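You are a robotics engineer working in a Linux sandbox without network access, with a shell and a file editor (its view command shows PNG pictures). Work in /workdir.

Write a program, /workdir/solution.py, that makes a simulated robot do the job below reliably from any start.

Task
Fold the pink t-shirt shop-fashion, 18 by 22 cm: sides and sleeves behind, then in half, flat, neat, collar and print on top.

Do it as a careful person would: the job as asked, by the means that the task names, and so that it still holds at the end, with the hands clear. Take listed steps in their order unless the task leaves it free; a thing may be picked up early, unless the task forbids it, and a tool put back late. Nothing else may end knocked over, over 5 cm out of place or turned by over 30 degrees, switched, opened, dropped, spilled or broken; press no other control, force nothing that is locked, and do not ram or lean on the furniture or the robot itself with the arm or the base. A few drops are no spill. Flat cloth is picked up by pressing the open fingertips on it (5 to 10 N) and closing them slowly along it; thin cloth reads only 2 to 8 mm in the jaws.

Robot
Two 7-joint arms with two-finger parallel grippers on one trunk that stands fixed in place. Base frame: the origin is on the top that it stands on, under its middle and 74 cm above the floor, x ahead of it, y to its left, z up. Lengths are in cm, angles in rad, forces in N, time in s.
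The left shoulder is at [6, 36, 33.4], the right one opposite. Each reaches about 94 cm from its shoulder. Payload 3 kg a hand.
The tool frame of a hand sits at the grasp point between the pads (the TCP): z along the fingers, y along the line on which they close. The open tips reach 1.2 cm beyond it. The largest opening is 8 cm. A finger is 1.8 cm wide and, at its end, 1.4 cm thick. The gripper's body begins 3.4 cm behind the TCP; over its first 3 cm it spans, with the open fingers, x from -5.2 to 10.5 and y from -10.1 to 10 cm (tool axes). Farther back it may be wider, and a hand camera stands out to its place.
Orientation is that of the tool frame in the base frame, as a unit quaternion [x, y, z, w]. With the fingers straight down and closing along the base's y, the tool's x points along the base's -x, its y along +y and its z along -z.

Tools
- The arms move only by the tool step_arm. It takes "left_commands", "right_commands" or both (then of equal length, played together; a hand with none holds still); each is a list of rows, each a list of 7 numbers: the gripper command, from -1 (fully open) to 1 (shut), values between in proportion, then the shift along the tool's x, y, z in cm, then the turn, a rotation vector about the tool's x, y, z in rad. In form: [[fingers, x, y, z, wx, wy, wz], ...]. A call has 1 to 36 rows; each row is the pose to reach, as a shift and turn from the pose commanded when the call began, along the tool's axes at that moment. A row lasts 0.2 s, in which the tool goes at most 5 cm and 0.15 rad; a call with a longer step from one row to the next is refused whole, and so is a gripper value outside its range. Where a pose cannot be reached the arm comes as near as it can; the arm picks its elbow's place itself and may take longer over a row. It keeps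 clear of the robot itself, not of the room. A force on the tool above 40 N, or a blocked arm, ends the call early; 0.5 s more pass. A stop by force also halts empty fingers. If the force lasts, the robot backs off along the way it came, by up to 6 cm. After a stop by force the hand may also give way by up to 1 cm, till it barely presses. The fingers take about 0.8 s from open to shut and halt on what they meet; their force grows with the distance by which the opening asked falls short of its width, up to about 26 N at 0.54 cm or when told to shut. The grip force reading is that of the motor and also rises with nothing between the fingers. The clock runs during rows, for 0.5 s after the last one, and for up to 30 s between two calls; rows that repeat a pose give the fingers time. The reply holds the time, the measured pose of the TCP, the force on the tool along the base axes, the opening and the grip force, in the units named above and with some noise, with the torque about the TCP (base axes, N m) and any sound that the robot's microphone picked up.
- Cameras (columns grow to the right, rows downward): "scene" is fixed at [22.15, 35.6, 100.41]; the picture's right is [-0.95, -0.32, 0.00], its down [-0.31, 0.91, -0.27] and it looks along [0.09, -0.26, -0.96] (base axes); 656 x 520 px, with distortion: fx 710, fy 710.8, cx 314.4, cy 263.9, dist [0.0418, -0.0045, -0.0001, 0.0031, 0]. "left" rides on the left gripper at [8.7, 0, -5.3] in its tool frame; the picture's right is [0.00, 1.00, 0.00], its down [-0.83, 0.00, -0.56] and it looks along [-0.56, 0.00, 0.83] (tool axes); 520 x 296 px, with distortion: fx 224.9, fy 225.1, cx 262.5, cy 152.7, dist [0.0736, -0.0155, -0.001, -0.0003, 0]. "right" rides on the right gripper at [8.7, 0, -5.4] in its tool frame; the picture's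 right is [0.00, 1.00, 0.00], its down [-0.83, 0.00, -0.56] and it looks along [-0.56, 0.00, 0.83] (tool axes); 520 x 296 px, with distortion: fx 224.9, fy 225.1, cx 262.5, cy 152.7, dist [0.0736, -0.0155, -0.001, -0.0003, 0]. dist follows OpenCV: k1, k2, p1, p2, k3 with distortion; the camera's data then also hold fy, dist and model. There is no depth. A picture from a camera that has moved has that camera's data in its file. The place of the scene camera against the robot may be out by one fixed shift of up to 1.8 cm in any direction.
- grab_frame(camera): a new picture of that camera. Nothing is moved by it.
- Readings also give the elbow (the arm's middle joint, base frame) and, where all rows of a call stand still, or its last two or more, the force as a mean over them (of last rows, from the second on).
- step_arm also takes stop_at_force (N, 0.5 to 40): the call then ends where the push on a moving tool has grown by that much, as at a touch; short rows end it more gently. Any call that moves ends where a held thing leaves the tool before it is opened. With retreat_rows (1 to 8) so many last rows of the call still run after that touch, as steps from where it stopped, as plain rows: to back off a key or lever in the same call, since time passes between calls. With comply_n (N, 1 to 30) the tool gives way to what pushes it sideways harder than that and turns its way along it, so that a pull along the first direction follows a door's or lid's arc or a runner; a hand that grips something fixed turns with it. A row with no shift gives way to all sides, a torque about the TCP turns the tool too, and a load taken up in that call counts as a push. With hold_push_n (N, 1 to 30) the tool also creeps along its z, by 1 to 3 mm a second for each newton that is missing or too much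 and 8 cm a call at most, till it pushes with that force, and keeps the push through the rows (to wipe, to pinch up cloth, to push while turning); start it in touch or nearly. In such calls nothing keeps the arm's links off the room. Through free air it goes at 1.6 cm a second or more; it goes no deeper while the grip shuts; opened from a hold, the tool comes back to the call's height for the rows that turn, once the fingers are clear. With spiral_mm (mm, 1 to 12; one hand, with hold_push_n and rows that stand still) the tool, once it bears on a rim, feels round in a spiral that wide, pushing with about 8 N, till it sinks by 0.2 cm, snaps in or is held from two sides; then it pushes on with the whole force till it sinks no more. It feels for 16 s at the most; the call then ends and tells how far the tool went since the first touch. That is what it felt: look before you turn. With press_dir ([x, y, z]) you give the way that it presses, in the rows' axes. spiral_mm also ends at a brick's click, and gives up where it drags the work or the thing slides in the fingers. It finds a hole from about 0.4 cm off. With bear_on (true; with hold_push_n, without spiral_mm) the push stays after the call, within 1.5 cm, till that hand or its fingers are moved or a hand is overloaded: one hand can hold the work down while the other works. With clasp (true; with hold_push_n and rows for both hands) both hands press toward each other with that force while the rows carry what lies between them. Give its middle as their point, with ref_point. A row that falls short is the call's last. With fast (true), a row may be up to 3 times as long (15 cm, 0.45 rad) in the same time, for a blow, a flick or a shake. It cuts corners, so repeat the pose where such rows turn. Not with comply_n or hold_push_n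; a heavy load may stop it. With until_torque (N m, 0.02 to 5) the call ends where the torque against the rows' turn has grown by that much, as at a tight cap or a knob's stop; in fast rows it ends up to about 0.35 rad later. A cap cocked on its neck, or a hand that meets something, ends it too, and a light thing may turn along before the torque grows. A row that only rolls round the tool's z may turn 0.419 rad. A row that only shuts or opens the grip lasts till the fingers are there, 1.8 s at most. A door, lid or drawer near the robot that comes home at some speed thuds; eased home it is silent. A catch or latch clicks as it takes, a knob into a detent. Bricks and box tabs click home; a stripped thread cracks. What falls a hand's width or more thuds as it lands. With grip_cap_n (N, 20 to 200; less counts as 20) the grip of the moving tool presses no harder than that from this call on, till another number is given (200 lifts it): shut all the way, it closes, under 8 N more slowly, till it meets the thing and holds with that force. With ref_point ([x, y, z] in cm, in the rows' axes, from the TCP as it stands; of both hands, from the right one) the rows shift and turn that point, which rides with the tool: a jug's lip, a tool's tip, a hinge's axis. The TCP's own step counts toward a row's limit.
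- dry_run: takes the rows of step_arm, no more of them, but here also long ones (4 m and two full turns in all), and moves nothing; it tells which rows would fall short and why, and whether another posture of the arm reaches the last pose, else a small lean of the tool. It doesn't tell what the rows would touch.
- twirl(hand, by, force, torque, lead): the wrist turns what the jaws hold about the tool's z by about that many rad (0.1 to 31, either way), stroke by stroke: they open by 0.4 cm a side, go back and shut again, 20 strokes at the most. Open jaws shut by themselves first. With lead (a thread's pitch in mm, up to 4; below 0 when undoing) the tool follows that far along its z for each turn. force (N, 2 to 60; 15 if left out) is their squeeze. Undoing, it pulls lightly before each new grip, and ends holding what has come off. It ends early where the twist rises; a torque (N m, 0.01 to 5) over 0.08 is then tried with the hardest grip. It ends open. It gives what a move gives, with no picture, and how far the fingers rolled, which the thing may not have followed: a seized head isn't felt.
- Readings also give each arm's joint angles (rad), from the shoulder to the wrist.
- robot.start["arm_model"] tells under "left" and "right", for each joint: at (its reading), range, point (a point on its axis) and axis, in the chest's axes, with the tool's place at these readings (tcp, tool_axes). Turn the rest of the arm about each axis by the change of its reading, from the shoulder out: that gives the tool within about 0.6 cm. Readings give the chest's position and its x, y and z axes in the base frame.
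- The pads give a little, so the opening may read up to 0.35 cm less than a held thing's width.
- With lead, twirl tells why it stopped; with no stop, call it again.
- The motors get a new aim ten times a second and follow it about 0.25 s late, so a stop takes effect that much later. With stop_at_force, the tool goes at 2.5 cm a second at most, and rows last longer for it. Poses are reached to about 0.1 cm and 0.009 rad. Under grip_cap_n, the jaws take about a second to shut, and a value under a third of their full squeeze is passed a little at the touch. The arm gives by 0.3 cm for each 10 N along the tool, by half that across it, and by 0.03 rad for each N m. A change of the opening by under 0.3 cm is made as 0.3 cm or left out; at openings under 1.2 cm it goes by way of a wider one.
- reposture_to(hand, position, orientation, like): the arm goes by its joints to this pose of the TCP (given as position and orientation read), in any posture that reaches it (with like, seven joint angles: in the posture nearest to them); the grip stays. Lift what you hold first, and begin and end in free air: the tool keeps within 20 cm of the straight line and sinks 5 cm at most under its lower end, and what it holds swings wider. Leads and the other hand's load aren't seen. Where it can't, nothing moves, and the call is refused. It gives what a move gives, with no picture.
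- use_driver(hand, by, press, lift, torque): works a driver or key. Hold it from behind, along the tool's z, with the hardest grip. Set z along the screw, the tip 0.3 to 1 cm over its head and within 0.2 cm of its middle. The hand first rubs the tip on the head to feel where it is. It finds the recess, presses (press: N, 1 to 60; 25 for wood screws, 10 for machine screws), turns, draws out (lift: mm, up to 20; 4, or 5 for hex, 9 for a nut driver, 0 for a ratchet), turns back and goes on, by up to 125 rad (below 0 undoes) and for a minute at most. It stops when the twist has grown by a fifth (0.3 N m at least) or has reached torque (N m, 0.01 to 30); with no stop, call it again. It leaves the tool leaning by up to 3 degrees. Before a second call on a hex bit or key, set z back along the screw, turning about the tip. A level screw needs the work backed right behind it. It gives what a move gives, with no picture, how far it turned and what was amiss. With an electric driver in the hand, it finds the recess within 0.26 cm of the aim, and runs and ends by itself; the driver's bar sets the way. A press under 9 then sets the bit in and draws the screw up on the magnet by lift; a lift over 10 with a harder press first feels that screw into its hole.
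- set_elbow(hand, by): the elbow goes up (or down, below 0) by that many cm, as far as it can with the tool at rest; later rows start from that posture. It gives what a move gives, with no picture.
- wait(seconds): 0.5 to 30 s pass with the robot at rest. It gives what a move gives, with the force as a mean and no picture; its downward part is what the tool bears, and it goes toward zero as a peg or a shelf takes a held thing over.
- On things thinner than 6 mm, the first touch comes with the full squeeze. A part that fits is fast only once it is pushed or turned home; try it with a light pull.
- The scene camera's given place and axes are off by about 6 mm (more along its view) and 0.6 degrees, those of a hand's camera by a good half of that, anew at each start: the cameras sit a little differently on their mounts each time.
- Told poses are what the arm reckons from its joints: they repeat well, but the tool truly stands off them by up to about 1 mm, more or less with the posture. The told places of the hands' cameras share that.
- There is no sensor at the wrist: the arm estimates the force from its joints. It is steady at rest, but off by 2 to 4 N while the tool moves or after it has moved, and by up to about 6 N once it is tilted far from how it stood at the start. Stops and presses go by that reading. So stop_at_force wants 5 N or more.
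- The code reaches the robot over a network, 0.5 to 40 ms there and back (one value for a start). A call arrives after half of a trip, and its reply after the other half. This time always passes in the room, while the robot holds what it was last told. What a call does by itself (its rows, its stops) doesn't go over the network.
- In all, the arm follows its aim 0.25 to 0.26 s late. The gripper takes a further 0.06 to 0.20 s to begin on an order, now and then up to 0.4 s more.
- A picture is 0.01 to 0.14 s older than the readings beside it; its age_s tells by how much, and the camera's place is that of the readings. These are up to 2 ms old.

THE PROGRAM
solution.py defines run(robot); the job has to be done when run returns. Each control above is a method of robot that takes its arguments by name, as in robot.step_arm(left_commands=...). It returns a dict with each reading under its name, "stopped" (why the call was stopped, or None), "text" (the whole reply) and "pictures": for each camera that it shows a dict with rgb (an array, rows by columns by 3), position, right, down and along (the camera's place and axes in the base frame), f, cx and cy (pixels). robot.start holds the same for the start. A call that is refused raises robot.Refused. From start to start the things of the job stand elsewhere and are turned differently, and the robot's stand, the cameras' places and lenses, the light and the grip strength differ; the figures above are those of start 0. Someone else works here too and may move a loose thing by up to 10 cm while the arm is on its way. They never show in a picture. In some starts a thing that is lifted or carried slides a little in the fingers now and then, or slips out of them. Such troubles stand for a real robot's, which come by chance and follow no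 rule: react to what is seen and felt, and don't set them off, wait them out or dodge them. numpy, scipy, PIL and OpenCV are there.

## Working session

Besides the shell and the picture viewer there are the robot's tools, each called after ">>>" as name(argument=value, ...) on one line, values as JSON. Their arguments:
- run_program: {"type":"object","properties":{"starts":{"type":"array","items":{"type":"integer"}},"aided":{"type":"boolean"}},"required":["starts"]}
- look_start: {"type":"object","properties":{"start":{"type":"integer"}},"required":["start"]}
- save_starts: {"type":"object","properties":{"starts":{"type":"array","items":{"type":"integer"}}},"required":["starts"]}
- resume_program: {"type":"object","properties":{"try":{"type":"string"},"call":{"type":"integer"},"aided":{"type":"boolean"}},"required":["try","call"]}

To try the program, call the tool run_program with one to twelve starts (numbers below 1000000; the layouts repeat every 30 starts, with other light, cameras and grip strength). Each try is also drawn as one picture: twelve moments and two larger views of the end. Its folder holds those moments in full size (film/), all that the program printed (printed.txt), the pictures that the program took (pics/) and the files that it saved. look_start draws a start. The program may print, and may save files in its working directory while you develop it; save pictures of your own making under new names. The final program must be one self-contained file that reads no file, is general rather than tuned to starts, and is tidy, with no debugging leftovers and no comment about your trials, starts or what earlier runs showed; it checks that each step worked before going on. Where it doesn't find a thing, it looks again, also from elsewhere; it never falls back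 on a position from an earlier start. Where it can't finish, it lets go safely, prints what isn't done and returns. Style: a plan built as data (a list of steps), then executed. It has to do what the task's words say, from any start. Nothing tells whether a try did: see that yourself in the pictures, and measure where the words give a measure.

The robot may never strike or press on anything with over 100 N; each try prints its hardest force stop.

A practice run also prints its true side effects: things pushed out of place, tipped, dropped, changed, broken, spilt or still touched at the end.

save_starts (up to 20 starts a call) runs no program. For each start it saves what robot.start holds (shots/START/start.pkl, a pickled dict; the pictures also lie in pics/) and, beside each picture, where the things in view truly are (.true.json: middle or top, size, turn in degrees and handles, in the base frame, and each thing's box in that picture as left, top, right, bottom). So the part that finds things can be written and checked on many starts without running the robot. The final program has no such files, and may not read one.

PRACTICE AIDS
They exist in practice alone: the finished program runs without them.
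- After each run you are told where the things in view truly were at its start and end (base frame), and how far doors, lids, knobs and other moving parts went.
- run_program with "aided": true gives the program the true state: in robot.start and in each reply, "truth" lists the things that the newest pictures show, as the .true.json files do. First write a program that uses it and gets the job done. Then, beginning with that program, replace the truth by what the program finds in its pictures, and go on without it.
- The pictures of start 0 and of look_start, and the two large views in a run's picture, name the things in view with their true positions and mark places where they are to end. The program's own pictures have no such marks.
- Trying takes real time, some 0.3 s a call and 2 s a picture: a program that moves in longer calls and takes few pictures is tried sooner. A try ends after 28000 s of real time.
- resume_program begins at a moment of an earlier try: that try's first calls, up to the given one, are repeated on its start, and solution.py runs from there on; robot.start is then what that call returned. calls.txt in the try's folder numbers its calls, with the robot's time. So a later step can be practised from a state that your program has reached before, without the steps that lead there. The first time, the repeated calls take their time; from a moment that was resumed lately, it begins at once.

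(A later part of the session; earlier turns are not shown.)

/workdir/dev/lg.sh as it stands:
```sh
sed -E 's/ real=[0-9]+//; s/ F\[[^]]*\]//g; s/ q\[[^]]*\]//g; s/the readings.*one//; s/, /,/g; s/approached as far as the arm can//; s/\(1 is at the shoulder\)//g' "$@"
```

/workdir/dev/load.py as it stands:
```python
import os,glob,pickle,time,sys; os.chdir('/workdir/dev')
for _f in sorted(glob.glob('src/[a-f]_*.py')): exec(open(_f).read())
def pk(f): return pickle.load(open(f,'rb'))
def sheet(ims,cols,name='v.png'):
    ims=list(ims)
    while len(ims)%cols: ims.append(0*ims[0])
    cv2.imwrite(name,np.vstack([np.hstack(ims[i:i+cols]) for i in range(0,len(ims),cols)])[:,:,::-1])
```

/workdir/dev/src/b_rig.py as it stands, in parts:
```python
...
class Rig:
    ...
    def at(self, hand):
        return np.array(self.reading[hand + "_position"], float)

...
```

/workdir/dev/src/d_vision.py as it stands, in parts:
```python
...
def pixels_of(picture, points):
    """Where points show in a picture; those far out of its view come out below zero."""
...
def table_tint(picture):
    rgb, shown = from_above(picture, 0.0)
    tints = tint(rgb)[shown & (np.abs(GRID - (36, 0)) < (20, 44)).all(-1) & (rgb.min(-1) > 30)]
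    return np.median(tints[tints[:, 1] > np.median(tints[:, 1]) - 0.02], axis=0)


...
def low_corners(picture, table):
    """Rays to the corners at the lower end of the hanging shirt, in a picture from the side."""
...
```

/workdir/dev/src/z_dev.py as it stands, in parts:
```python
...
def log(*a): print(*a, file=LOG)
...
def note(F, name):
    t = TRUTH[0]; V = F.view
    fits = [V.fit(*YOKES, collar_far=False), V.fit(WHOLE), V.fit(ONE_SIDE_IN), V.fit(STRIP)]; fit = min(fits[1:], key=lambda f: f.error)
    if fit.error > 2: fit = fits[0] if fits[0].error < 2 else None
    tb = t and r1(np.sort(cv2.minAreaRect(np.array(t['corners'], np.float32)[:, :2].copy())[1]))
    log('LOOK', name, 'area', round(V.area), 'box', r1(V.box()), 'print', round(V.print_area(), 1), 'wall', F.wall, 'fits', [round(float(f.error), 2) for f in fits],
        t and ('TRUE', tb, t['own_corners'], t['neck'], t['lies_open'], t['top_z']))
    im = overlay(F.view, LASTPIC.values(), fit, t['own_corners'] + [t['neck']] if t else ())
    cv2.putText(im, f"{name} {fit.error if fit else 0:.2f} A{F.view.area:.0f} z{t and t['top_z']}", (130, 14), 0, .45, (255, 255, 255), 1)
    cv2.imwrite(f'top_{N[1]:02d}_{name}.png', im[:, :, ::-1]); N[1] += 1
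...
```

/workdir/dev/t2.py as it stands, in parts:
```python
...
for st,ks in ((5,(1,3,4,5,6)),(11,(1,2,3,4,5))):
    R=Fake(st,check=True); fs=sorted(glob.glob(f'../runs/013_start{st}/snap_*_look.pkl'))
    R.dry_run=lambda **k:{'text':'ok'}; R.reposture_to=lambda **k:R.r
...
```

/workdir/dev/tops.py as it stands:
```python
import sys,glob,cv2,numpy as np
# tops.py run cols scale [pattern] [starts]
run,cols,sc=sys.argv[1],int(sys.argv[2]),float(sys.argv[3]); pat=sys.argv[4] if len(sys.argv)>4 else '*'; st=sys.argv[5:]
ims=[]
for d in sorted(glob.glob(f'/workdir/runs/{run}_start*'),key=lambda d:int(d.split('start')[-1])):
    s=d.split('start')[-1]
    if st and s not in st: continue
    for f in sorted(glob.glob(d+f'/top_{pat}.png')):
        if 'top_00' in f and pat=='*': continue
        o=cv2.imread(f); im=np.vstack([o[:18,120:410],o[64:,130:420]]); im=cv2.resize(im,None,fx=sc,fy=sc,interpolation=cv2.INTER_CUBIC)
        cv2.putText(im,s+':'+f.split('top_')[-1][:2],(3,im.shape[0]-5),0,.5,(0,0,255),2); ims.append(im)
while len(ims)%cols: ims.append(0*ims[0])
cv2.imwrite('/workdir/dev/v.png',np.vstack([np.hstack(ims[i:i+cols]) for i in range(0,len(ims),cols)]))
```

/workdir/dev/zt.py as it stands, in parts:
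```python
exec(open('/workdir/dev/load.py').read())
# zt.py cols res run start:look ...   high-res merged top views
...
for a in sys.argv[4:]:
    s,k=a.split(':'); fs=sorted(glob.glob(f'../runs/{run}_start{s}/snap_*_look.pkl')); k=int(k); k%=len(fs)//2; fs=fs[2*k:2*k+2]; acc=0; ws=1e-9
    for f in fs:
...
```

```bash
cd /workdir; cp -r dev/src dev/src_014; for s in 0 1 2 3 4 5 6 7 8 9 10 11; do echo "== $s"; grep -h "^LOOK\|^TROUBLE\|^PROBE" runs/014_start$s/log.txt | grep -v "LOOK start" | sed -E "s/, /,/g; s/wall [0-9.]+ //; s/\('TRUE',(\[[^]]*\]),\[\[.*\]\],/ T\1 /" | cut -c1-150; done; cd dev; python tops.py 014 9 0.72
```

```text
== 0
LOOK spread area 684 box [22.5,46.5] print 0.0 fits [1.76,8.23,5.09,2.32]  T[20.1,47.4] [20.4,-24.3,0.7],0.47,5.0)
LOOK spread area 735 box [23.0,47.9] print 5.8 fits [1.69,7.5,4.63,2.78]  T[20.9,47.1] [22.5,-23.4,0.4],0.51,3.9)
PROBE 62.0 [ 50.14 -28.99  26.04]
== 1
LOOK spread area 987 box [30.6,45.2] print 0.0 fits [1.39,5.39,3.79,4.09]  T[27.8,42.6] [34.7,-6.2,0.6],0.67,4.4)
LOOK spread area 947 box [28.1,53.3] print 0.0 fits [0.63,6.23,3.47,3.23]  T[26.8,53.0] [47.9,10.9,0.2],0.65,2.8)
LOOK lay area 1320 box [41.6,43.6] print 0.0 fits [1.33,1.74,2.71,4.84]  T[35.8,42.7] [52.2,0.8,0.2],0.88,3.6)
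PROBE 66.75 [ 54.7  -28.88  25.94]
== 2
LOOK spread area 1053 box [31.4,49.1] print 0.0 fits [1.83,4.87,3.88,4.3]  T[29.6,47.4] [36.2,0.0,0.6],0.71,3.4)
TROUBLE the left hand has no cloth
LOOK spread_trouble area 1051 box [31.4,48.9] print 0.0 fits [1.87,4.87,3.88,4.3]  T[29.6,47.4] [36.2,0.0,0.6],0.71,3.4)
TROUBLE the left hand has no cloth
LOOK spread_trouble area 1052 box [31.4,49.1] print 0.0 fits [1.87,4.86,3.84,4.31]  T[29.5,47.4] [36.2,0.0,0.6],0.71,3.3)
TROUBLE the left hand has no cloth
LOOK spread_trouble area 1053 box [31.4,49.1] print 0.0 fits [1.82,4.86,3.87,4.31]  T[29.5,47.4] [36.2,0.0,0.6],0.71,3.3)
PROBE 72.5 [ 61.1  -29.11  25.67]
== 3
LOOK spread area 919 box [29.3,50.5] print 0.0 fits [0.6,6.27,3.42,3.3]  T[28.3,48.2] [46.3,-14.0,0.2],0.62,3.1)
TROUBLE stopped in row 6 (right hand): the force on the tool passed its limit at 40 N (the readings are from after the stop); the commanded pose is no
LOOK lay_trouble area 838 box [28.7,48.0] print 0.0 fits [0.62,6.64,3.72,3.2]  T[27.4,46.6] [44.1,-12.1,0.2],0.57,3.4)
LOOK lay area 1379 box [42.5,43.7] print 0.0 fits [0.82,1.16,2.57,4.94]  T[36.1,38.9] [62.1,0.5,0.2],0.92,2.7)
LOOK side1 area 1057 box [31.3,43.7] print 0.0 fits [1.73,4.26,0.88,2.78]  T[26.8,42.5] [62.2,0.5,0.2],0.71,4.1)
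LOOK side2 area 771 box [19.3,43.5] print 0.0 fits [1.77,7.71,4.17,0.58]  T[18.6,42.5] [62.3,0.5,0.2],0.52,4.1)
LOOK half area 408 box [19.8,21.8] print 26.3 fits [4.45,10.52,8.26,7.12]  T[18.6,20.7] [30.0,2.4,0.7],0.26,4.2)
== 4
LOOK spread area 942 box [29.7,52.0] print 0.0 fits [0.63,6.12,3.58,3.23]  T[29.1,50.8] [47.0,-11.9,0.2],0.63,3.5)
LOOK lay area 1447 box [43.4,49.2] print 0.0 fits [0.54,0.68,2.7,5.15]  T[33.5,47.9] [62.0,-0.1,0.2],0.96,1.7)
LOOK side1 area 1106 box [33.8,44.4] print 0.0 fits [1.88,3.83,0.55,2.96]  T[32.8,41.1] [62.2,0.0,0.2],0.73,2.8)
LOOK side2 area 790 box [19.5,44.4] print 0.0 fits [1.85,7.56,3.98,0.52]  T[18.3,41.7] [62.3,-0.1,0.2],0.53,3.1)
LOOK half area 403 box [19.6,22.2] print 28.3 fits [4.48,10.54,8.26,7.12]  T[18.5,20.7] [29.4,1.7,1.6],0.26,4.9)
== 5
LOOK spread area 876 box [27.1,50.5] print 0.0 fits [0.47,6.59,4.14,3.33]  T[25.1,49.3] [46.4,-12.2,0.2],0.59,4.7)
LOOK lay area 1324 box [41.2,46.0] print 0.0 fits [0.64,1.6,2.64,4.71]  T[34.0,44.5] [57.3,0.2,0.2],0.88,3.4)
LOOK lay area 1285 box [40.0,46.0] print 0.0 fits [0.73,1.87,2.75,4.6]  T[33.8,44.9] [58.3,-0.8,0.2],0.86,3.4)
LOOK lay area 1220 box [38.8,45.2] print 0.0 fits [1.12,2.46,3.0,4.55]  T[34.4,41.8] [57.2,-0.1,0.2],0.81,3.5)
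LOOK lay area 1207 box [37.6,44.8] print 0.0 fits [1.55,2.82,3.05,4.45]  T[34.4,42.3] [54.5,-0.3,0.2],0.8,3.8)
== 6
LOOK spread area 500 box [18.4,51.5] print 0.0 fits [1.5,9.91,7.3,3.98]  T[11.6,50.5] [36.7,1.8,0.2],0.35,3.7)
LOOK spread area 1021 box [31.2,53.0] print 26.4 fits [0.38,5.66,3.65,3.52]  T[30.1,52.4] [47.2,-12.3,0.2],0.68,2.1)
== 7
LOOK spread area 874 box [25.9,51.5] print 0.0 fits [0.51,6.83,4.27,3.12]  T[23.1,50.8] [46.9,-10.6,0.2],0.59,3.2)
LOOK lay area 1364 box [41.0,47.7] print 0.0 fits [0.55,1.31,2.76,4.89]  T[33.5,46.0] [62.0,0.3,0.2],0.91,2.5)
LOOK side1 area 1022 box [32.7,42.5] print 0.0 fits [1.71,4.23,1.22,2.68]  T[30.0,41.0] [62.3,0.3,0.2],0.68,3.7)
LOOK side2 area 751 box [19.2,42.7] print 0.0 fits [1.73,7.7,4.21,0.85]  T[17.2,41.2] [62.4,0.3,0.2],0.51,5.0)
LOOK half area 413 box [20.3,22.7] print 24.0 fits [4.43,10.62,8.34,6.97]  T[18.6,19.7] [26.5,-1.2,0.9],0.28,4.4)
== 8
LOOK spread area 1049 box [31.1,49.2] print 0.0 fits [2.01,5.06,3.72,4.27]  T[30.1,48.7] [36.7,-1.2,0.6],0.71,3.0)
LOOK spread area 1002 box [29.8,51.7] print 0.0 fits [0.39,5.71,3.33,3.31]  T[28.7,50.6] [47.7,-12.5,0.2],0.69,3.3)
LOOK lay area 1409 box [42.9,46.2] print 0.0 fits [0.54,1.06,2.7,5.0]  T[35.3,44.4] [56.8,0.3,0.2],0.93,2.9)
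LOOK side1 area 881 box [28.4,43.9] print 0.0 fits [1.88,5.76,2.29,1.72]  T[27.7,41.7] [57.3,0.4,0.2],0.6,4.1)
== 9
LOOK spread area 1032 box [32.6,50.3] print 0.0 fits [0.44,5.46,3.21,3.45]  T[31.7,49.8] [47.3,-14.0,0.2],0.7,2.9)
LOOK lay area 1416 box [42.5,49.2] print 0.0 fits [0.54,0.86,2.54,4.89]  T[33.0,48.5] [62.0,0.5,0.2],0.95,2.0)
LOOK side1 area 1059 box [33.8,43.3] print 0.0 fits [1.84,4.07,0.85,2.64]  T[33.8,39.2] [62.1,0.5,0.2],0.72,2.9)
LOOK side2 area 756 box [18.5,43.3] print 0.0 fits [1.81,7.8,4.24,0.55]  T[18.0,40.8] [62.3,0.5,0.2],0.51,3.0)
LOOK half area 382 box [19.1,21.4] print 19.4 fits [4.63,10.89,8.66,7.33]  T[18.3,18.8] [28.7,1.4,1.2],0.25,4.9)
== 10
LOOK spread area 1100 box [33.0,52.5] print 0.0 fits [0.54,5.16,3.21,3.57]  T[31.6,51.3] [47.2,-12.4,0.2],0.71,2.7)
LOOK lay area 1457 box [42.8,49.6] print 0.0 fits [0.5,0.86,2.78,5.09]  T[34.5,45.3] [57.6,1.2,0.2],0.94,2.7)
LOOK side1 area 1116 box [35.0,44.6] print 0.0 fits [1.74,3.79,0.73,2.98]  T[30.4,43.4] [57.8,1.1,0.2],0.72,3.5)
LOOK side2 area 796 box [19.5,44.3] print 0.0 fits [1.75,7.51,3.98,0.59]  T[17.1,43.4] [57.9,1.1,0.2],0.51,3.5)
TROUBLE the right hand has no cloth
LOOK half_trouble area 776 box [20.2,42.2] print 0.0 fits [1.48,7.45,4.03,1.09]  T[17.3,40.7] [55.3,1.5,0.2],0.5,3.3)
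LOOK half area 455 box [20.4,24.9] print 8.6 fits [3.82,9.9,7.49,6.3]  T[18.7,20.5] [22.0,2.6,2.2],0.26,5.0)
== 11
LOOK spread area 914 box [28.8,51.6] print 0.0 fits [0.51,6.41,3.96,3.29]  T[27.0,51.5] [47.6,-11.4,0.3],0.62,2.3)
LOOK lay area 1399 box [42.8,46.8] print 0.0 fits [0.62,0.95,2.52,4.96]  T[34.7,45.5] [62.3,0.4,0.2],0.95,2.1)
LOOK side1 area 1072 box [32.1,43.8] print 0.0 fits [1.86,4.12,0.82,2.85]  T[30.4,40.0] [62.4,0.3,0.2],0.73,2.9)
LOOK side2 area 728 box [18.0,43.5] print 0.0 fits [1.89,8.13,4.57,0.69]  T[17.9,41.9] [62.5,0.3,0.2],0.5,4.1)
LOOK half area 376 box [18.2,22.3] print 21.4 fits [4.89,11.07,8.7,7.29]  T[18.2,19.6] [27.8,1.4,0.9],0.25,4.2)
```

View /workdir/dev/v.png

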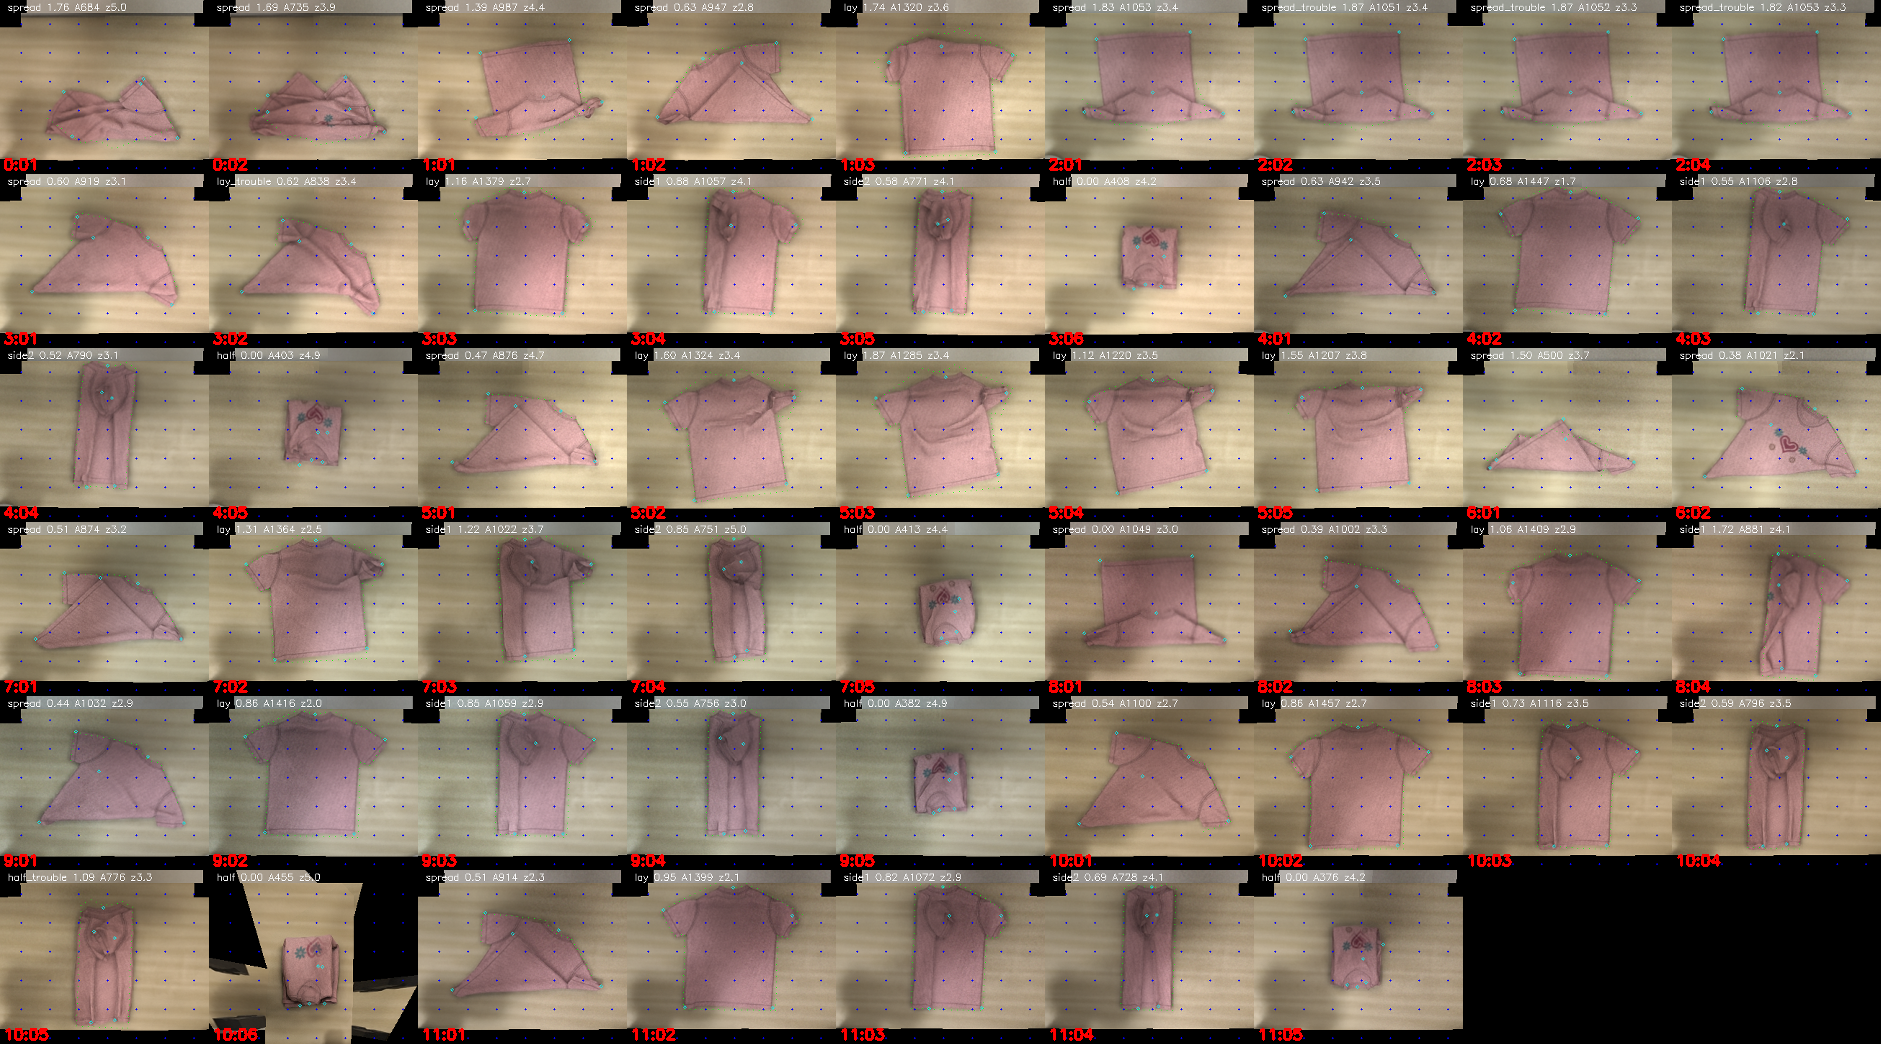

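```bash
cd /workdir/dev; python - <<'EOF'
import cv2,glob,numpy as np
ims=[]
for s in (3,4,7,9,10,11):
    f=glob.glob(f'../runs/014_start{s}/end_*.png')[0]; im=cv2.imread(f)[30:270,130:400]; im=cv2.resize(im,None,fx=2.2,fy=2.2,interpolation=cv2.INTER_CUBIC); cv2.putText(im,str(s),(5,25),0,.8,(0,0,255),2); ims.append(im)
cv2.imwrite('v.png',np.vstack([np.hstack(ims[:3]),np.hstack(ims[3:])]))
EOF
sh lg.sh ../runs/014_start10/log.txt | tail -16 | cut -c1-220; sh lg.sh ../runs/014_start2/log.txt | grep -A12 "LOOK spread area" | cut -c1-170
```

```text
shift [54.2,7.4] [0.25 0.5 ]
shift [54.2,-6.7] [0.5 0.5]
[pinch] t=152.4   | l [54.5,7.8,2.2,-92.1,-0.2,0.1] o3.84 g0.2 | r [54.7,-6.1,2.2,87.7,-0.1,0.2] o3.75 g0.1
[pinch] t=153.9   | l [54.5,7.8,1.6,-92.1,-0.1,-0.2] o3.88 g1.0 | r [54.7,-6.1,1.7,87.9,-0.2,0.3] o3.75 g0.0
[pinch] t=155.6   | l [52.7,7.9,1.7,-92.3,0.2,0.0] o0.37 g4.5 | r [52.9,-6.0,1.6,87.7,0.2,-0.1] o0.5 g3.4
[fold_in_half] t=158.8   | l [39.3,8.5,14.5,-92.1,0.2,0.0] o0.37 g4.3 | r [39.6,-5.6,14.7,87.7,-0.3,-0.0] o0.15 g23.5
[fold_in_half] t=161.8   | l [22.7,9.4,4.6,-92.6,-0.0,35.2] o0.37 g3.9 | r [22.9,-4.5,4.5,87.5,0.0,-34.8] o0.15 g23.9
[release] t=167.2  REACH | l [17.2,9.8,16.2,-92.3,0.7,12.8] o2.94 g0.1 | r [15.0,-4.2,18.2,87.9,-0.3,-19.5] o2.98 g0.1
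    left hand out of reach,: row 11 (row 11: joint 1,6,7 at its end ; short by 2.5 cm and 0.0 rad)
[look] t=167.9  REACH | l [17.1,9.8,16.2,-92.4,0.6,12.9] o2.94 g0.0 | r [15.0,-4.2,20.0,87.9,-0.5,-19.7] o2.98 g0.1
    left hand out of reach,: row 1 (row 1: joint 1,6,7 at its end ; short by 3.8 cm and 0.0 rad)
LOOK half area 455 box [20.4,24.9] print 8.6 wall 67.5 fits [3.82,9.9,7.49,6.3] ('TRUE',[18.7,20.5],[[22.0,-2.7,1.9],[21.3,5.7,2.0],[34.9,-0.4,1.9],[34.8,-1.9,0.7]],[22.0,2.6,2.2],0.26,5.0)
[portrait] t=169.9  REACH | l [22.8,10.0,17.8,-91.8,2.2,8.6] o7.94 g0.0 | r [24.6,-15.6,27.7,54.2,-0.4,-11.6] o7.94 g0.1
    left hand out of reach,: row 5 (row 5: joint 6,7 at its end ; short by 0.7 cm and 0.017 rad)
[portrait] t=170.6  REACH | l [22.9,10.2,17.9,-90.8,2.1,8.5] o7.94 g0.0 | r [24.6,-15.6,27.7,54.3,-0.6,-12.0] o7.94 g0.0
    left hand out of reach,: row 1 (row 1: joint 6,7 at its end ; short by 1.9 cm and 0.105 rad)
LOOK spread area 1053 box [31.4,49.1] print 0.0 wall 72.5 fits [1.83,4.87,3.88,4.3] ('TRUE',[29.6,47.4],[[57.2,-13.1,0.2],[54.7,19.4,0.6],[29.4,23.8,1.2],[28.9,-24.6,0.9]
[lift_heap] t=57.2   | l [44.9,1.6,32.7,-0.1,-34.1,-0.0] o7.99 g0.1 | r [40.1,-32.0,34.0,90.4,40.3,-0.1] o7.99 g0.1
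can True ('l',[44.0,10.0,3.3,-34.4,0.0])
[approach] t=60.0   | l [43.9,10.0,14.3,-34.6,-0.2,-0.2] o7.99 g0.2 | r [40.1,-32.0,34.0,90.1,40.1,-0.1] o7.99 g0.1
shift [44.0,10.0] [0.5 0. ]
[pinch] t=61.3   | l [44.6,10.1,3.2,-34.1,-0.0,0.1] o3.82 g0.1 | r [40.1,-32.0,34.0,90.2,40.1,0.0] o7.99 g0.1
[pinch] t=63.4   | l [44.6,10.1,2.2,-34.1,-0.0,0.1] o3.82 g0.0 | r [40.1,-32.0,34.0,90.2,40.1,0.0] o7.99 g0.1
[pinch] t=65.1   | l [43.4,8.4,2.0,-34.1,-0.0,0.1] o0.0 g18.9 | r [40.1,-32.0,34.0,90.2,40.1,0.0] o7.99 g0.1
TROUBLE the left hand has no cloth
[let_go] t=71.0   | l [37.9,34.1,40.0,-0.1,0.2,-0.2] o7.99 g0.1 | r [38.0,-34.0,40.0,-0.5,0.0,-0.1] o7.99 g0.1
[look] t=72.9   | l [41.0,14.5,48.6,0.3,-23.1,0.4] o7.99 g0.1 | r [40.7,-14.4,48.8,0.2,-22.8,-0.2] o7.99 g0.0
LOOK spread_trouble area 1051 box [31.4,48.9] print 0.0 wall 72.5 fits [1.87,4.87,3.88,4.3] ('TRUE',[29.6,47.4],[[57.2,-13.1,0.2],[54.7,19.4,0.6],[29.4,23.8,1.2],[28.9,-2
[lift_heap] t=77.2   | l [44.8,1.6,32.8,-0.4,-34.3,-0.4] o7.99 g0.0 | r [40.0,-32.0,33.9,90.3,40.4,0.1] o7.99 g0.0
```

View /workdir/dev/v.png

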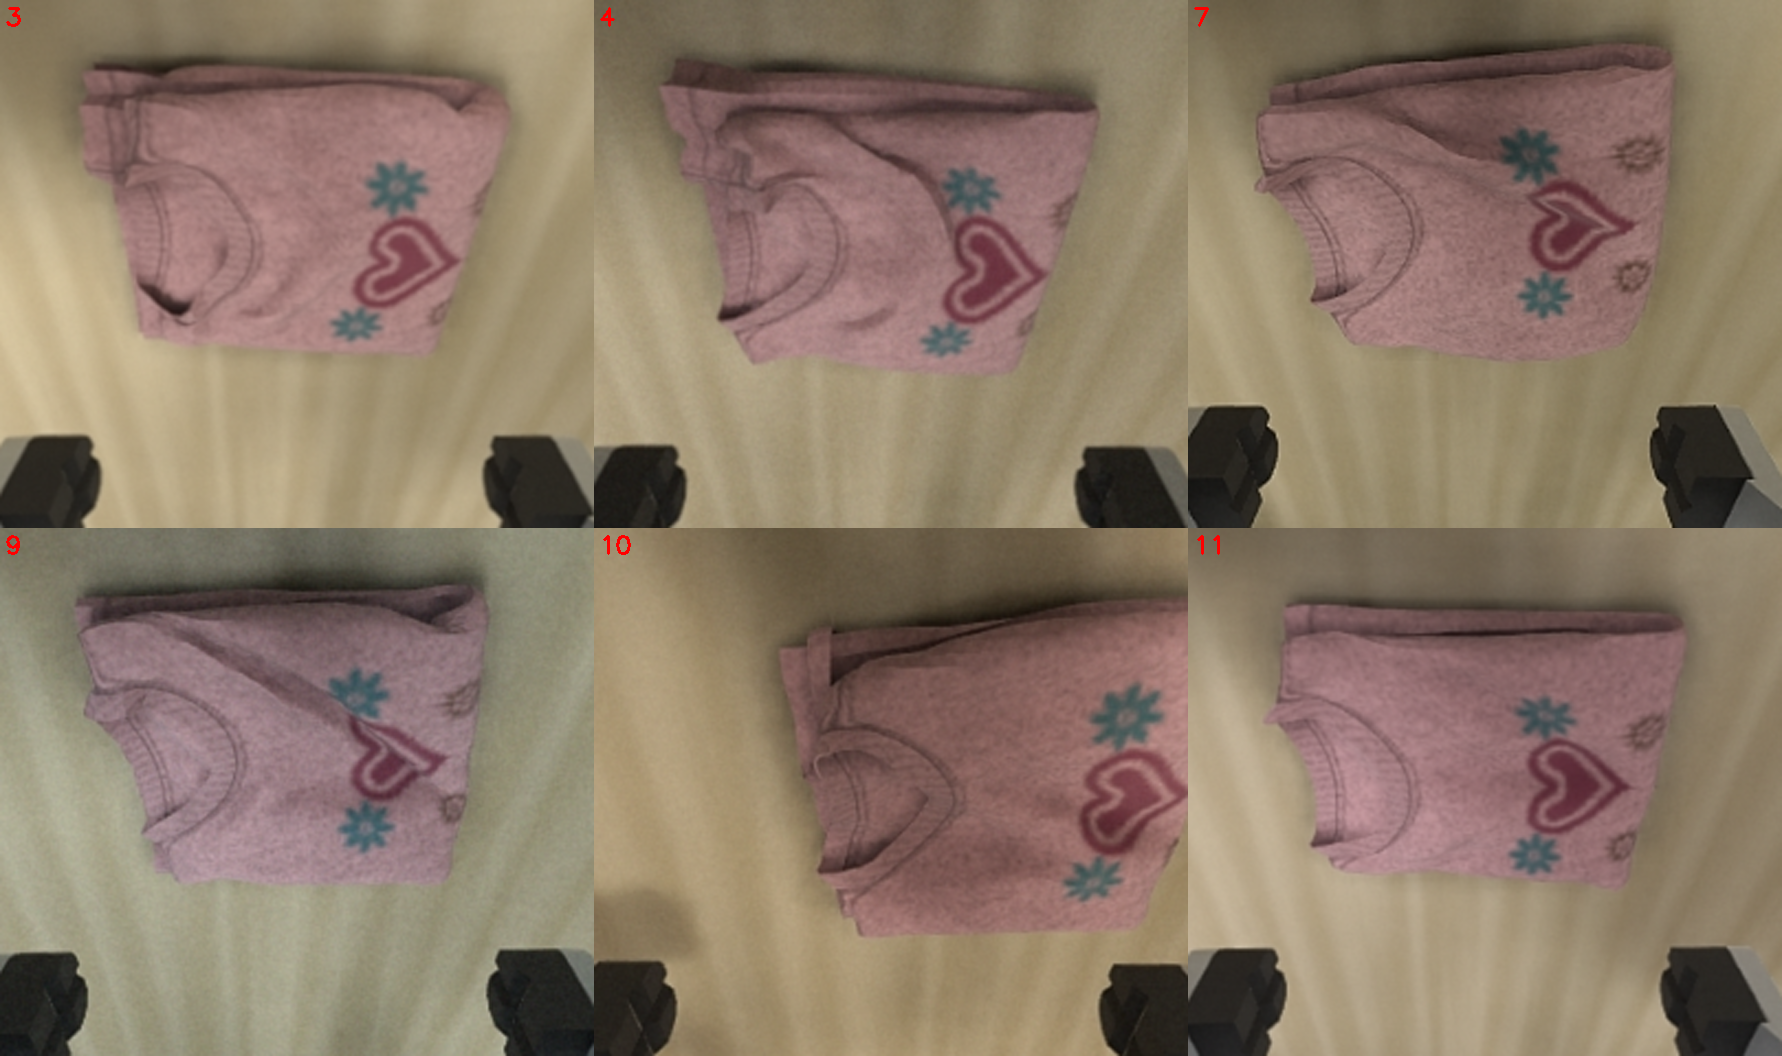

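```bash
cd /workdir/dev; cat > spr.py <<'EOF'
import sys,re,glob,ast,numpy as np
run=sys.argv[1]; N=['hemA','hemB','slvA','slvB']
for d in sorted(glob.glob(f'../runs/{run}_start*'),key=lambda d:int(d.split('start')[-1])):
    out=[]; L=open(d+'/log.txt').read().split('\n'); on=False; last=None
    for l in L:
        if l.startswith('[lift_heap]') and not on: on=True; out.append('\n   ')
        if not on: continue
        m=re.findall(r'\| ([lr]) (\[.*?\]) F\[.*?\] o([\d.]+)',l)
        if m: last={h:(np.array(eval(p)[:3]),float(o)) for h,p,o in m}
        if l.startswith('corner'):
            c,t=eval('('+l[7:].replace('] [[','], [[').replace('False ','False, ').replace('] None','], None')+')')
            if t is None: out.append('c?' if c is False else f'c z{c[2]:.0f}'); continue
            t=np.array(t); hold=max(last.values(),key=lambda v:v[0][2])[0]; k=np.linalg.norm(t-hold,axis=1); s=f'[hold {N[k.argmin()]}@{k.min():.0f} low {N[t[:,2].argmin()]} z{t[:,2].min():.0f}'
            if c is False: out.append(s+' none]')
            else: e=np.linalg.norm(t-c,axis=1); out.append(s+f' pick {N[e.argmin()]} e{e.min():.1f} z{c[2]:.0f}]')
        if l.startswith('[catch') and max(v[1] for v in last.values())<2: out.append('o%.2f'%min(last.values(),key=lambda v:v[0][2])[1])
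        if l.startswith('TROUBLE'): out.append(l[:50])
        if l.startswith('LOOK'): on=False; out.append('=> '+' '.join(l.split()[1:4])+' '+re.search(r'print [\d.]+',l)[0]+(' y'+re.search(r'fits \[([\d.]+)',l)[1] if 'fits' in l else ''))
    print(d.split('start')[-1],*out)
EOF
python spr.py 014; grep -A3 "^shift \[44.0, 10.0" ../runs/014_start2/log.txt | head -4 | cut -c1-120; grep -B3 "^TROUBLE stop" ../runs/014_start3/log.txt | cut -c1-330
```

```text
0 
    [hold hemA@15 low slvA z29 pick slvA e8.1 z28] o0.37 [hold slvB@3 low hemB z39 pick hemB e3.1 z38] o0.22 [hold hemB@12 low slvB z34 pick slvA e10.5 z32] o0.46 [hold hemB@12 low slvB z33 pick slvA e10.8 z32] o0.44 [hold hemB@12 low slvB z33 pick slvB e10.9 z30] o0.33 => spread area 684 print 0.0 y1.76 
    [hold slvA@5 low hemB z37 pick hemB e5.3 z32] o0.29 [hold hemB@7 low slvB z38 pick slvB e9.0 z31] o0.26 => spread area 735 print 5.8 y1.69
1 
    [hold hemA@8 low slvB z33 pick slvB e4.3 z34] o0.24 [hold slvB@3 low hemB z28 pick slvA e1.4 z30] o0.24 => spread area 987 print 0.0 y1.39 
    [hold hemA@10 low slvA z27 pick slvA e1.8 z26] o0.17 [hold slvA@3 low hemA z24 pick hemA e8.5 z24] o0.20 => spread area 947 print 0.0 y0.63
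2 
    [hold hemB@13 low slvB z28 pick slvB e1.1 z28] o0.25 [hold slvB@1 low hemB z28 pick slvA e0.2 z31] o0.29 => spread area 1053 print 0.0 y1.83 
    TROUBLE the left hand has no cloth => spread_trouble area 1051 print 0.0 y1.87 
    TROUBLE the left hand has no cloth => spread_trouble area 1052 print 0.0 y1.87 
    TROUBLE the left hand has no cloth => spread_trouble area 1053 print 0.0 y1.82
3 
    [hold hemB@15 low slvB z29 pick slvB e1.2 z30] o0.18 [hold slvB@3 low hemB z24 pick hemB e3.5 z25] o0.22 => spread area 919 print 0.0 y0.6
4 
    [hold hemA@14 low slvB z31 pick slvB e1.3 z30] o0.23 [hold slvB@2 low hemB z27 pick hemB e2.5 z27] o0.39 [hold slvB@2 low hemB z26 pick hemB e1.5 z27] o0.00 [hold slvB@2 low hemB z26 pick hemB e0.8 z27] o0.27 => spread area 942 print 0.0 y0.63
5 
    [hold slvA@16 low slvB z30 pick slvB e1.5 z30] o0.25 [hold slvB@2 low hemB z28 pick hemB e1.7 z28] o0.25 => spread area 876 print 0.0 y0.47
6 
    [hold hemB@13 low slvB z29 pick slvB e2.1 z29] o0.23 [hold slvB@3 low hemB z27 pick hemB e1.0 z27] o0.34 [hold slvB@3 low hemB z26 pick hemB e1.1 z26] o0.38 [hold slvB@3 low hemB z26 pick hemB e1.0 z26] o0.40 => spread area 500 print 0.0 y1.5 
    [hold hemA@8 low slvA z22 pick slvA e1.4 z22] o0.00 [hold hemA@8 low slvA z22 pick slvA e1.6 z22] o0.00 [hold hemA@7 low slvA z22 pick slvA e1.9 z22] [hold hemA@7 low slvA z30 pick slvA e1.8 z30] o0.23 [hold slvA@2 low hemA z25 pick hemA e0.7 z25] o0.40 [hold slvA@2 low hemA z25 pick hemA e0.7 z25] o0.27 => spread area 1021 print 26.4 y0.38
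7 
    [hold hemB@17 low slvB z29 pick slvB e1.3 z29] o0.23 [hold slvB@3 low hemB z28 pick hemB e3.4 z29] o0.23 => spread area 874 print 0.0 y0.51
8 
    [hold hemB@14 low slvB z29 pick slvB e0.5 z29] o0.27 [hold slvB@2 low hemB z28 pick hemB e4.6 z28] o0.08 [hold slvB@2 low hemB z28 pick hemB e0.7 z28] o0.00 [hold slvB@2 low hemB z28 pick slvA e1.2 z30] o0.26 => spread area 1049 print 0.0 y2.01 
    [hold hemB@11 low slvB z28 pick slvB e1.0 z29] o0.26 [hold slvB@2 low hemB z27 pick hemB e2.0 z27] o0.23 => spread area 1002 print 0.0 y0.39
9 
    [hold hemA@8 low slvB z32 pick slvB e1.3 z33] o0.24 [hold slvB@2 low hemB z27 pick hemB e2.6 z27] o0.19 => spread area 1032 print 0.0 y0.44
10 
    [hold hemB@15 low slvB z30 pick slvB e1.6 z31] o0.25 [hold slvB@3 low hemB z28 pick hemB e2.2 z28] o0.25 => spread area 1100 print 0.0 y0.54
11 
    [hold hemB@15 low slvB z30 pick slvB e1.9 z30] o0.26 [hold slvB@3 low hemB z27 pick hemB e2.2 z28] o0.26 => spread area 914 print 0.0 y0.51
shift [44.0, 10.0] [0.5 0. ]
[pinch] t=61.3 real=495   | l [44.6, 10.1, 3.2, -34.1, -0.0, 0.1] F[0.8, -1.3, 1.8] o3.82 g0.1 q[0.3, 0.4, 0.2, 2.5, -0.
[pinch] t=63.4 real=499   | l [44.6, 10.1, 2.2, -34.1, -0.0, 0.1] F[0.3, -0.2, 1.8] o3.82 g0.0 q[0.3, 0.5, 0.2, 2.5, -0.
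[pinch] t=65.1 real=507   | l [43.4, 8.4, 2.0, -34.1, -0.0, 0.1] F[0.1, 0.6, 1.9] o0.0 g18.9 q[0.4, 0.5, 0.2, 2.5, -0.3,
[pinch] t=61.4 real=445   | l [51.2, 1.0, 2.2, -131.4, 8.0, -0.2] F[-0.2, -0.6, 1.6] o3.78 g0.1 q[0.7, 0.6, -0.1, 2.1, 0.4, 0.5, -2.0] | r [32.0, -21.0, 2.1, 48.8, -19.8, 0.0] F[-1.4, 0.3, -0.4] o3.82 g0.0 q[0.4, 0.3, 0.1, 2.8, -0.3, 0.5, -0.0]
[pinch] t=63.4 real=462   | l [51.2, 0.9, 1.6, -131.4, 8.0, -0.2] F[0.3, 0.0, 4.9] o3.78 g0.1 q[0.7, 0.6, -0.1, 2.1, 0.4, 0.5, -2.0] | r [32.0, -21.1, 1.6, 48.8, -19.7, 0.1] F[1.8, 2.3, 12.6] o3.74 g0.1 q[0.4, 0.3, 0.1, 2.8, -0.3, 0.4, -0.0]
[pinch] t=66.0 real=484 stopped in row 6 (right hand): the force on the tool passed its limit at 40 N (the reading  | l [50.1, 2.1, 1.6, -131.2, 7.9, 0.2] F[0.4, -1.7, 1.6] o0.43 g5.6 q[0.7, 0.6, -0.1, 2.1, 0.4, 0.4, -2.0] | r [30.6, -19.6, 1.8, 48.9, -19.5, 0.2] F[-0.6, 2.4, 1.9] o0.32 g43.2 q[0.4, 0.3, 0.1, 2.8, -0.3, 0.4, 0.0
TROUBLE stopped in row 6 (right hand): the force on the tool passed its limit at 40 N (the readings are from after the stop); the commanded pose is now the measured one
```

```bash
cd /workdir/dev; cat > sd.py <<'EOF'
exec(open('/workdir/dev/load.py').read())
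# sd.py cols run start:pair ...
cols,run=int(sys.argv[1]),sys.argv[2]; ims=[]
for a in sys.argv[3:]:
    s,k=a.split(':'); k=int(k); d=f'../runs/{run}_start{s}/'; fs=sorted(glob.glob(d+'snap_*_lowest_corner.pkl'))[2*k:2*k+2]
    T={}
    for f in sorted(glob.glob(d+'snap_*_look.pkl'))[:2]:
        x=pk(f); x.pop('truth'); (h,p),=x.items(); T[h]=table_tint(p)
    for f in fs:
        x=pk(f); t=x.pop('truth'); (h,p),=x.items(); im=cv2.resize(p['rgb'],None,fx=2,fy=2,interpolation=cv2.INTER_CUBIC)
        for r in low_corners(p,T[h]): cv2.circle(im,tuple((2*pixels_of(p,np.array(p['position'])+r)).astype(int).tolist()),6,(0,255,0),1)
        if t:
            for i,c in enumerate(t['own_corners']): u=tuple((2*pixels_of(p,np.array(c))).astype(int).tolist()); cv2.circle(im,u,2,(0,255,255),-1); cv2.putText(im,'hHsS'[i],u,0,.5,(255,255,0),1)
        im=im[:440,370:680].copy(); cv2.putText(im,a,(5,20),0,.6,(255,0,0),2); ims.append(im)
sheet(ims,cols)
EOF
python sd.py 6 014 1:1 2:1 8:3 0:0 0:1 0:2
```

```text
(no output)
```

View /workdir/dev/v.png

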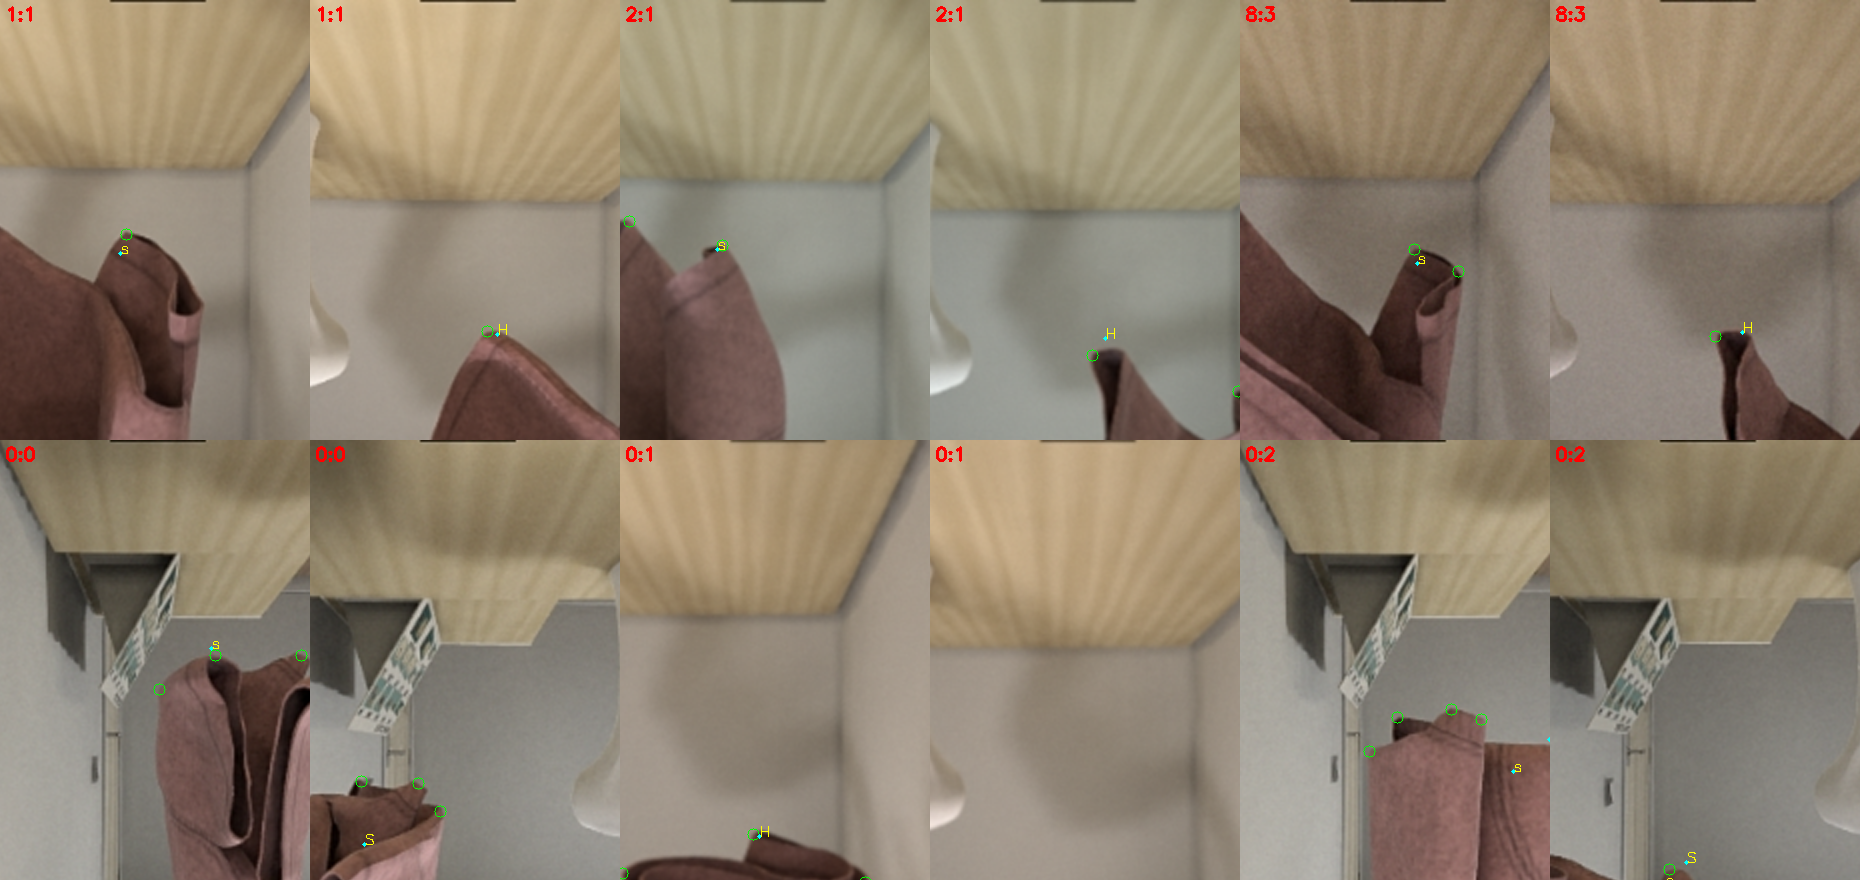

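```bash
cd /workdir/dev; sed -i 's/im=im\[:440,370:680\].copy();/im=cv2.resize(im[::-1,::-1],None,fx=.45,fy=.45,interpolation=cv2.INTER_AREA);/; s/,6,(0,255,0),1)/,9,(0,255,0),2)/; s/cv2.circle(im,u,2,(0,255,255),-1); cv2.putText.*$/cv2.circle(im,u,5,[(0,255,255),(0,0,255),(255,255,0),(255,0,0)][i],-1)/' sd.py; python sd.py 4 014 1:1 2:1 8:3 8:1 3:1 9:1; grep -h "^corner" ../runs/014_start{1,2,3}/log.txt | sed -n '2p;6p;8p'
```

```text
corner [44.3, 4.4, 30.0] [[42.2, 5.7, 44.1], [36.2, -3.7, 28.1], [44.5, 3.4, 30.9], [38.5, -2.8, 74.9]]
corner [42.9, 3.4, 30.8] [[48.6, 6.6, 45.6], [35.4, 1.2, 28.1], [43.1, 3.3, 30.9], [39.5, -1.1, 74.3]]
corner [36.8, -2.6, 24.6] [[38.4, 8.2, 39.8], [36.7, 0.9, 24.4], [43.7, -1.3, 30.4], [39.6, -1.1, 72.3]]
```

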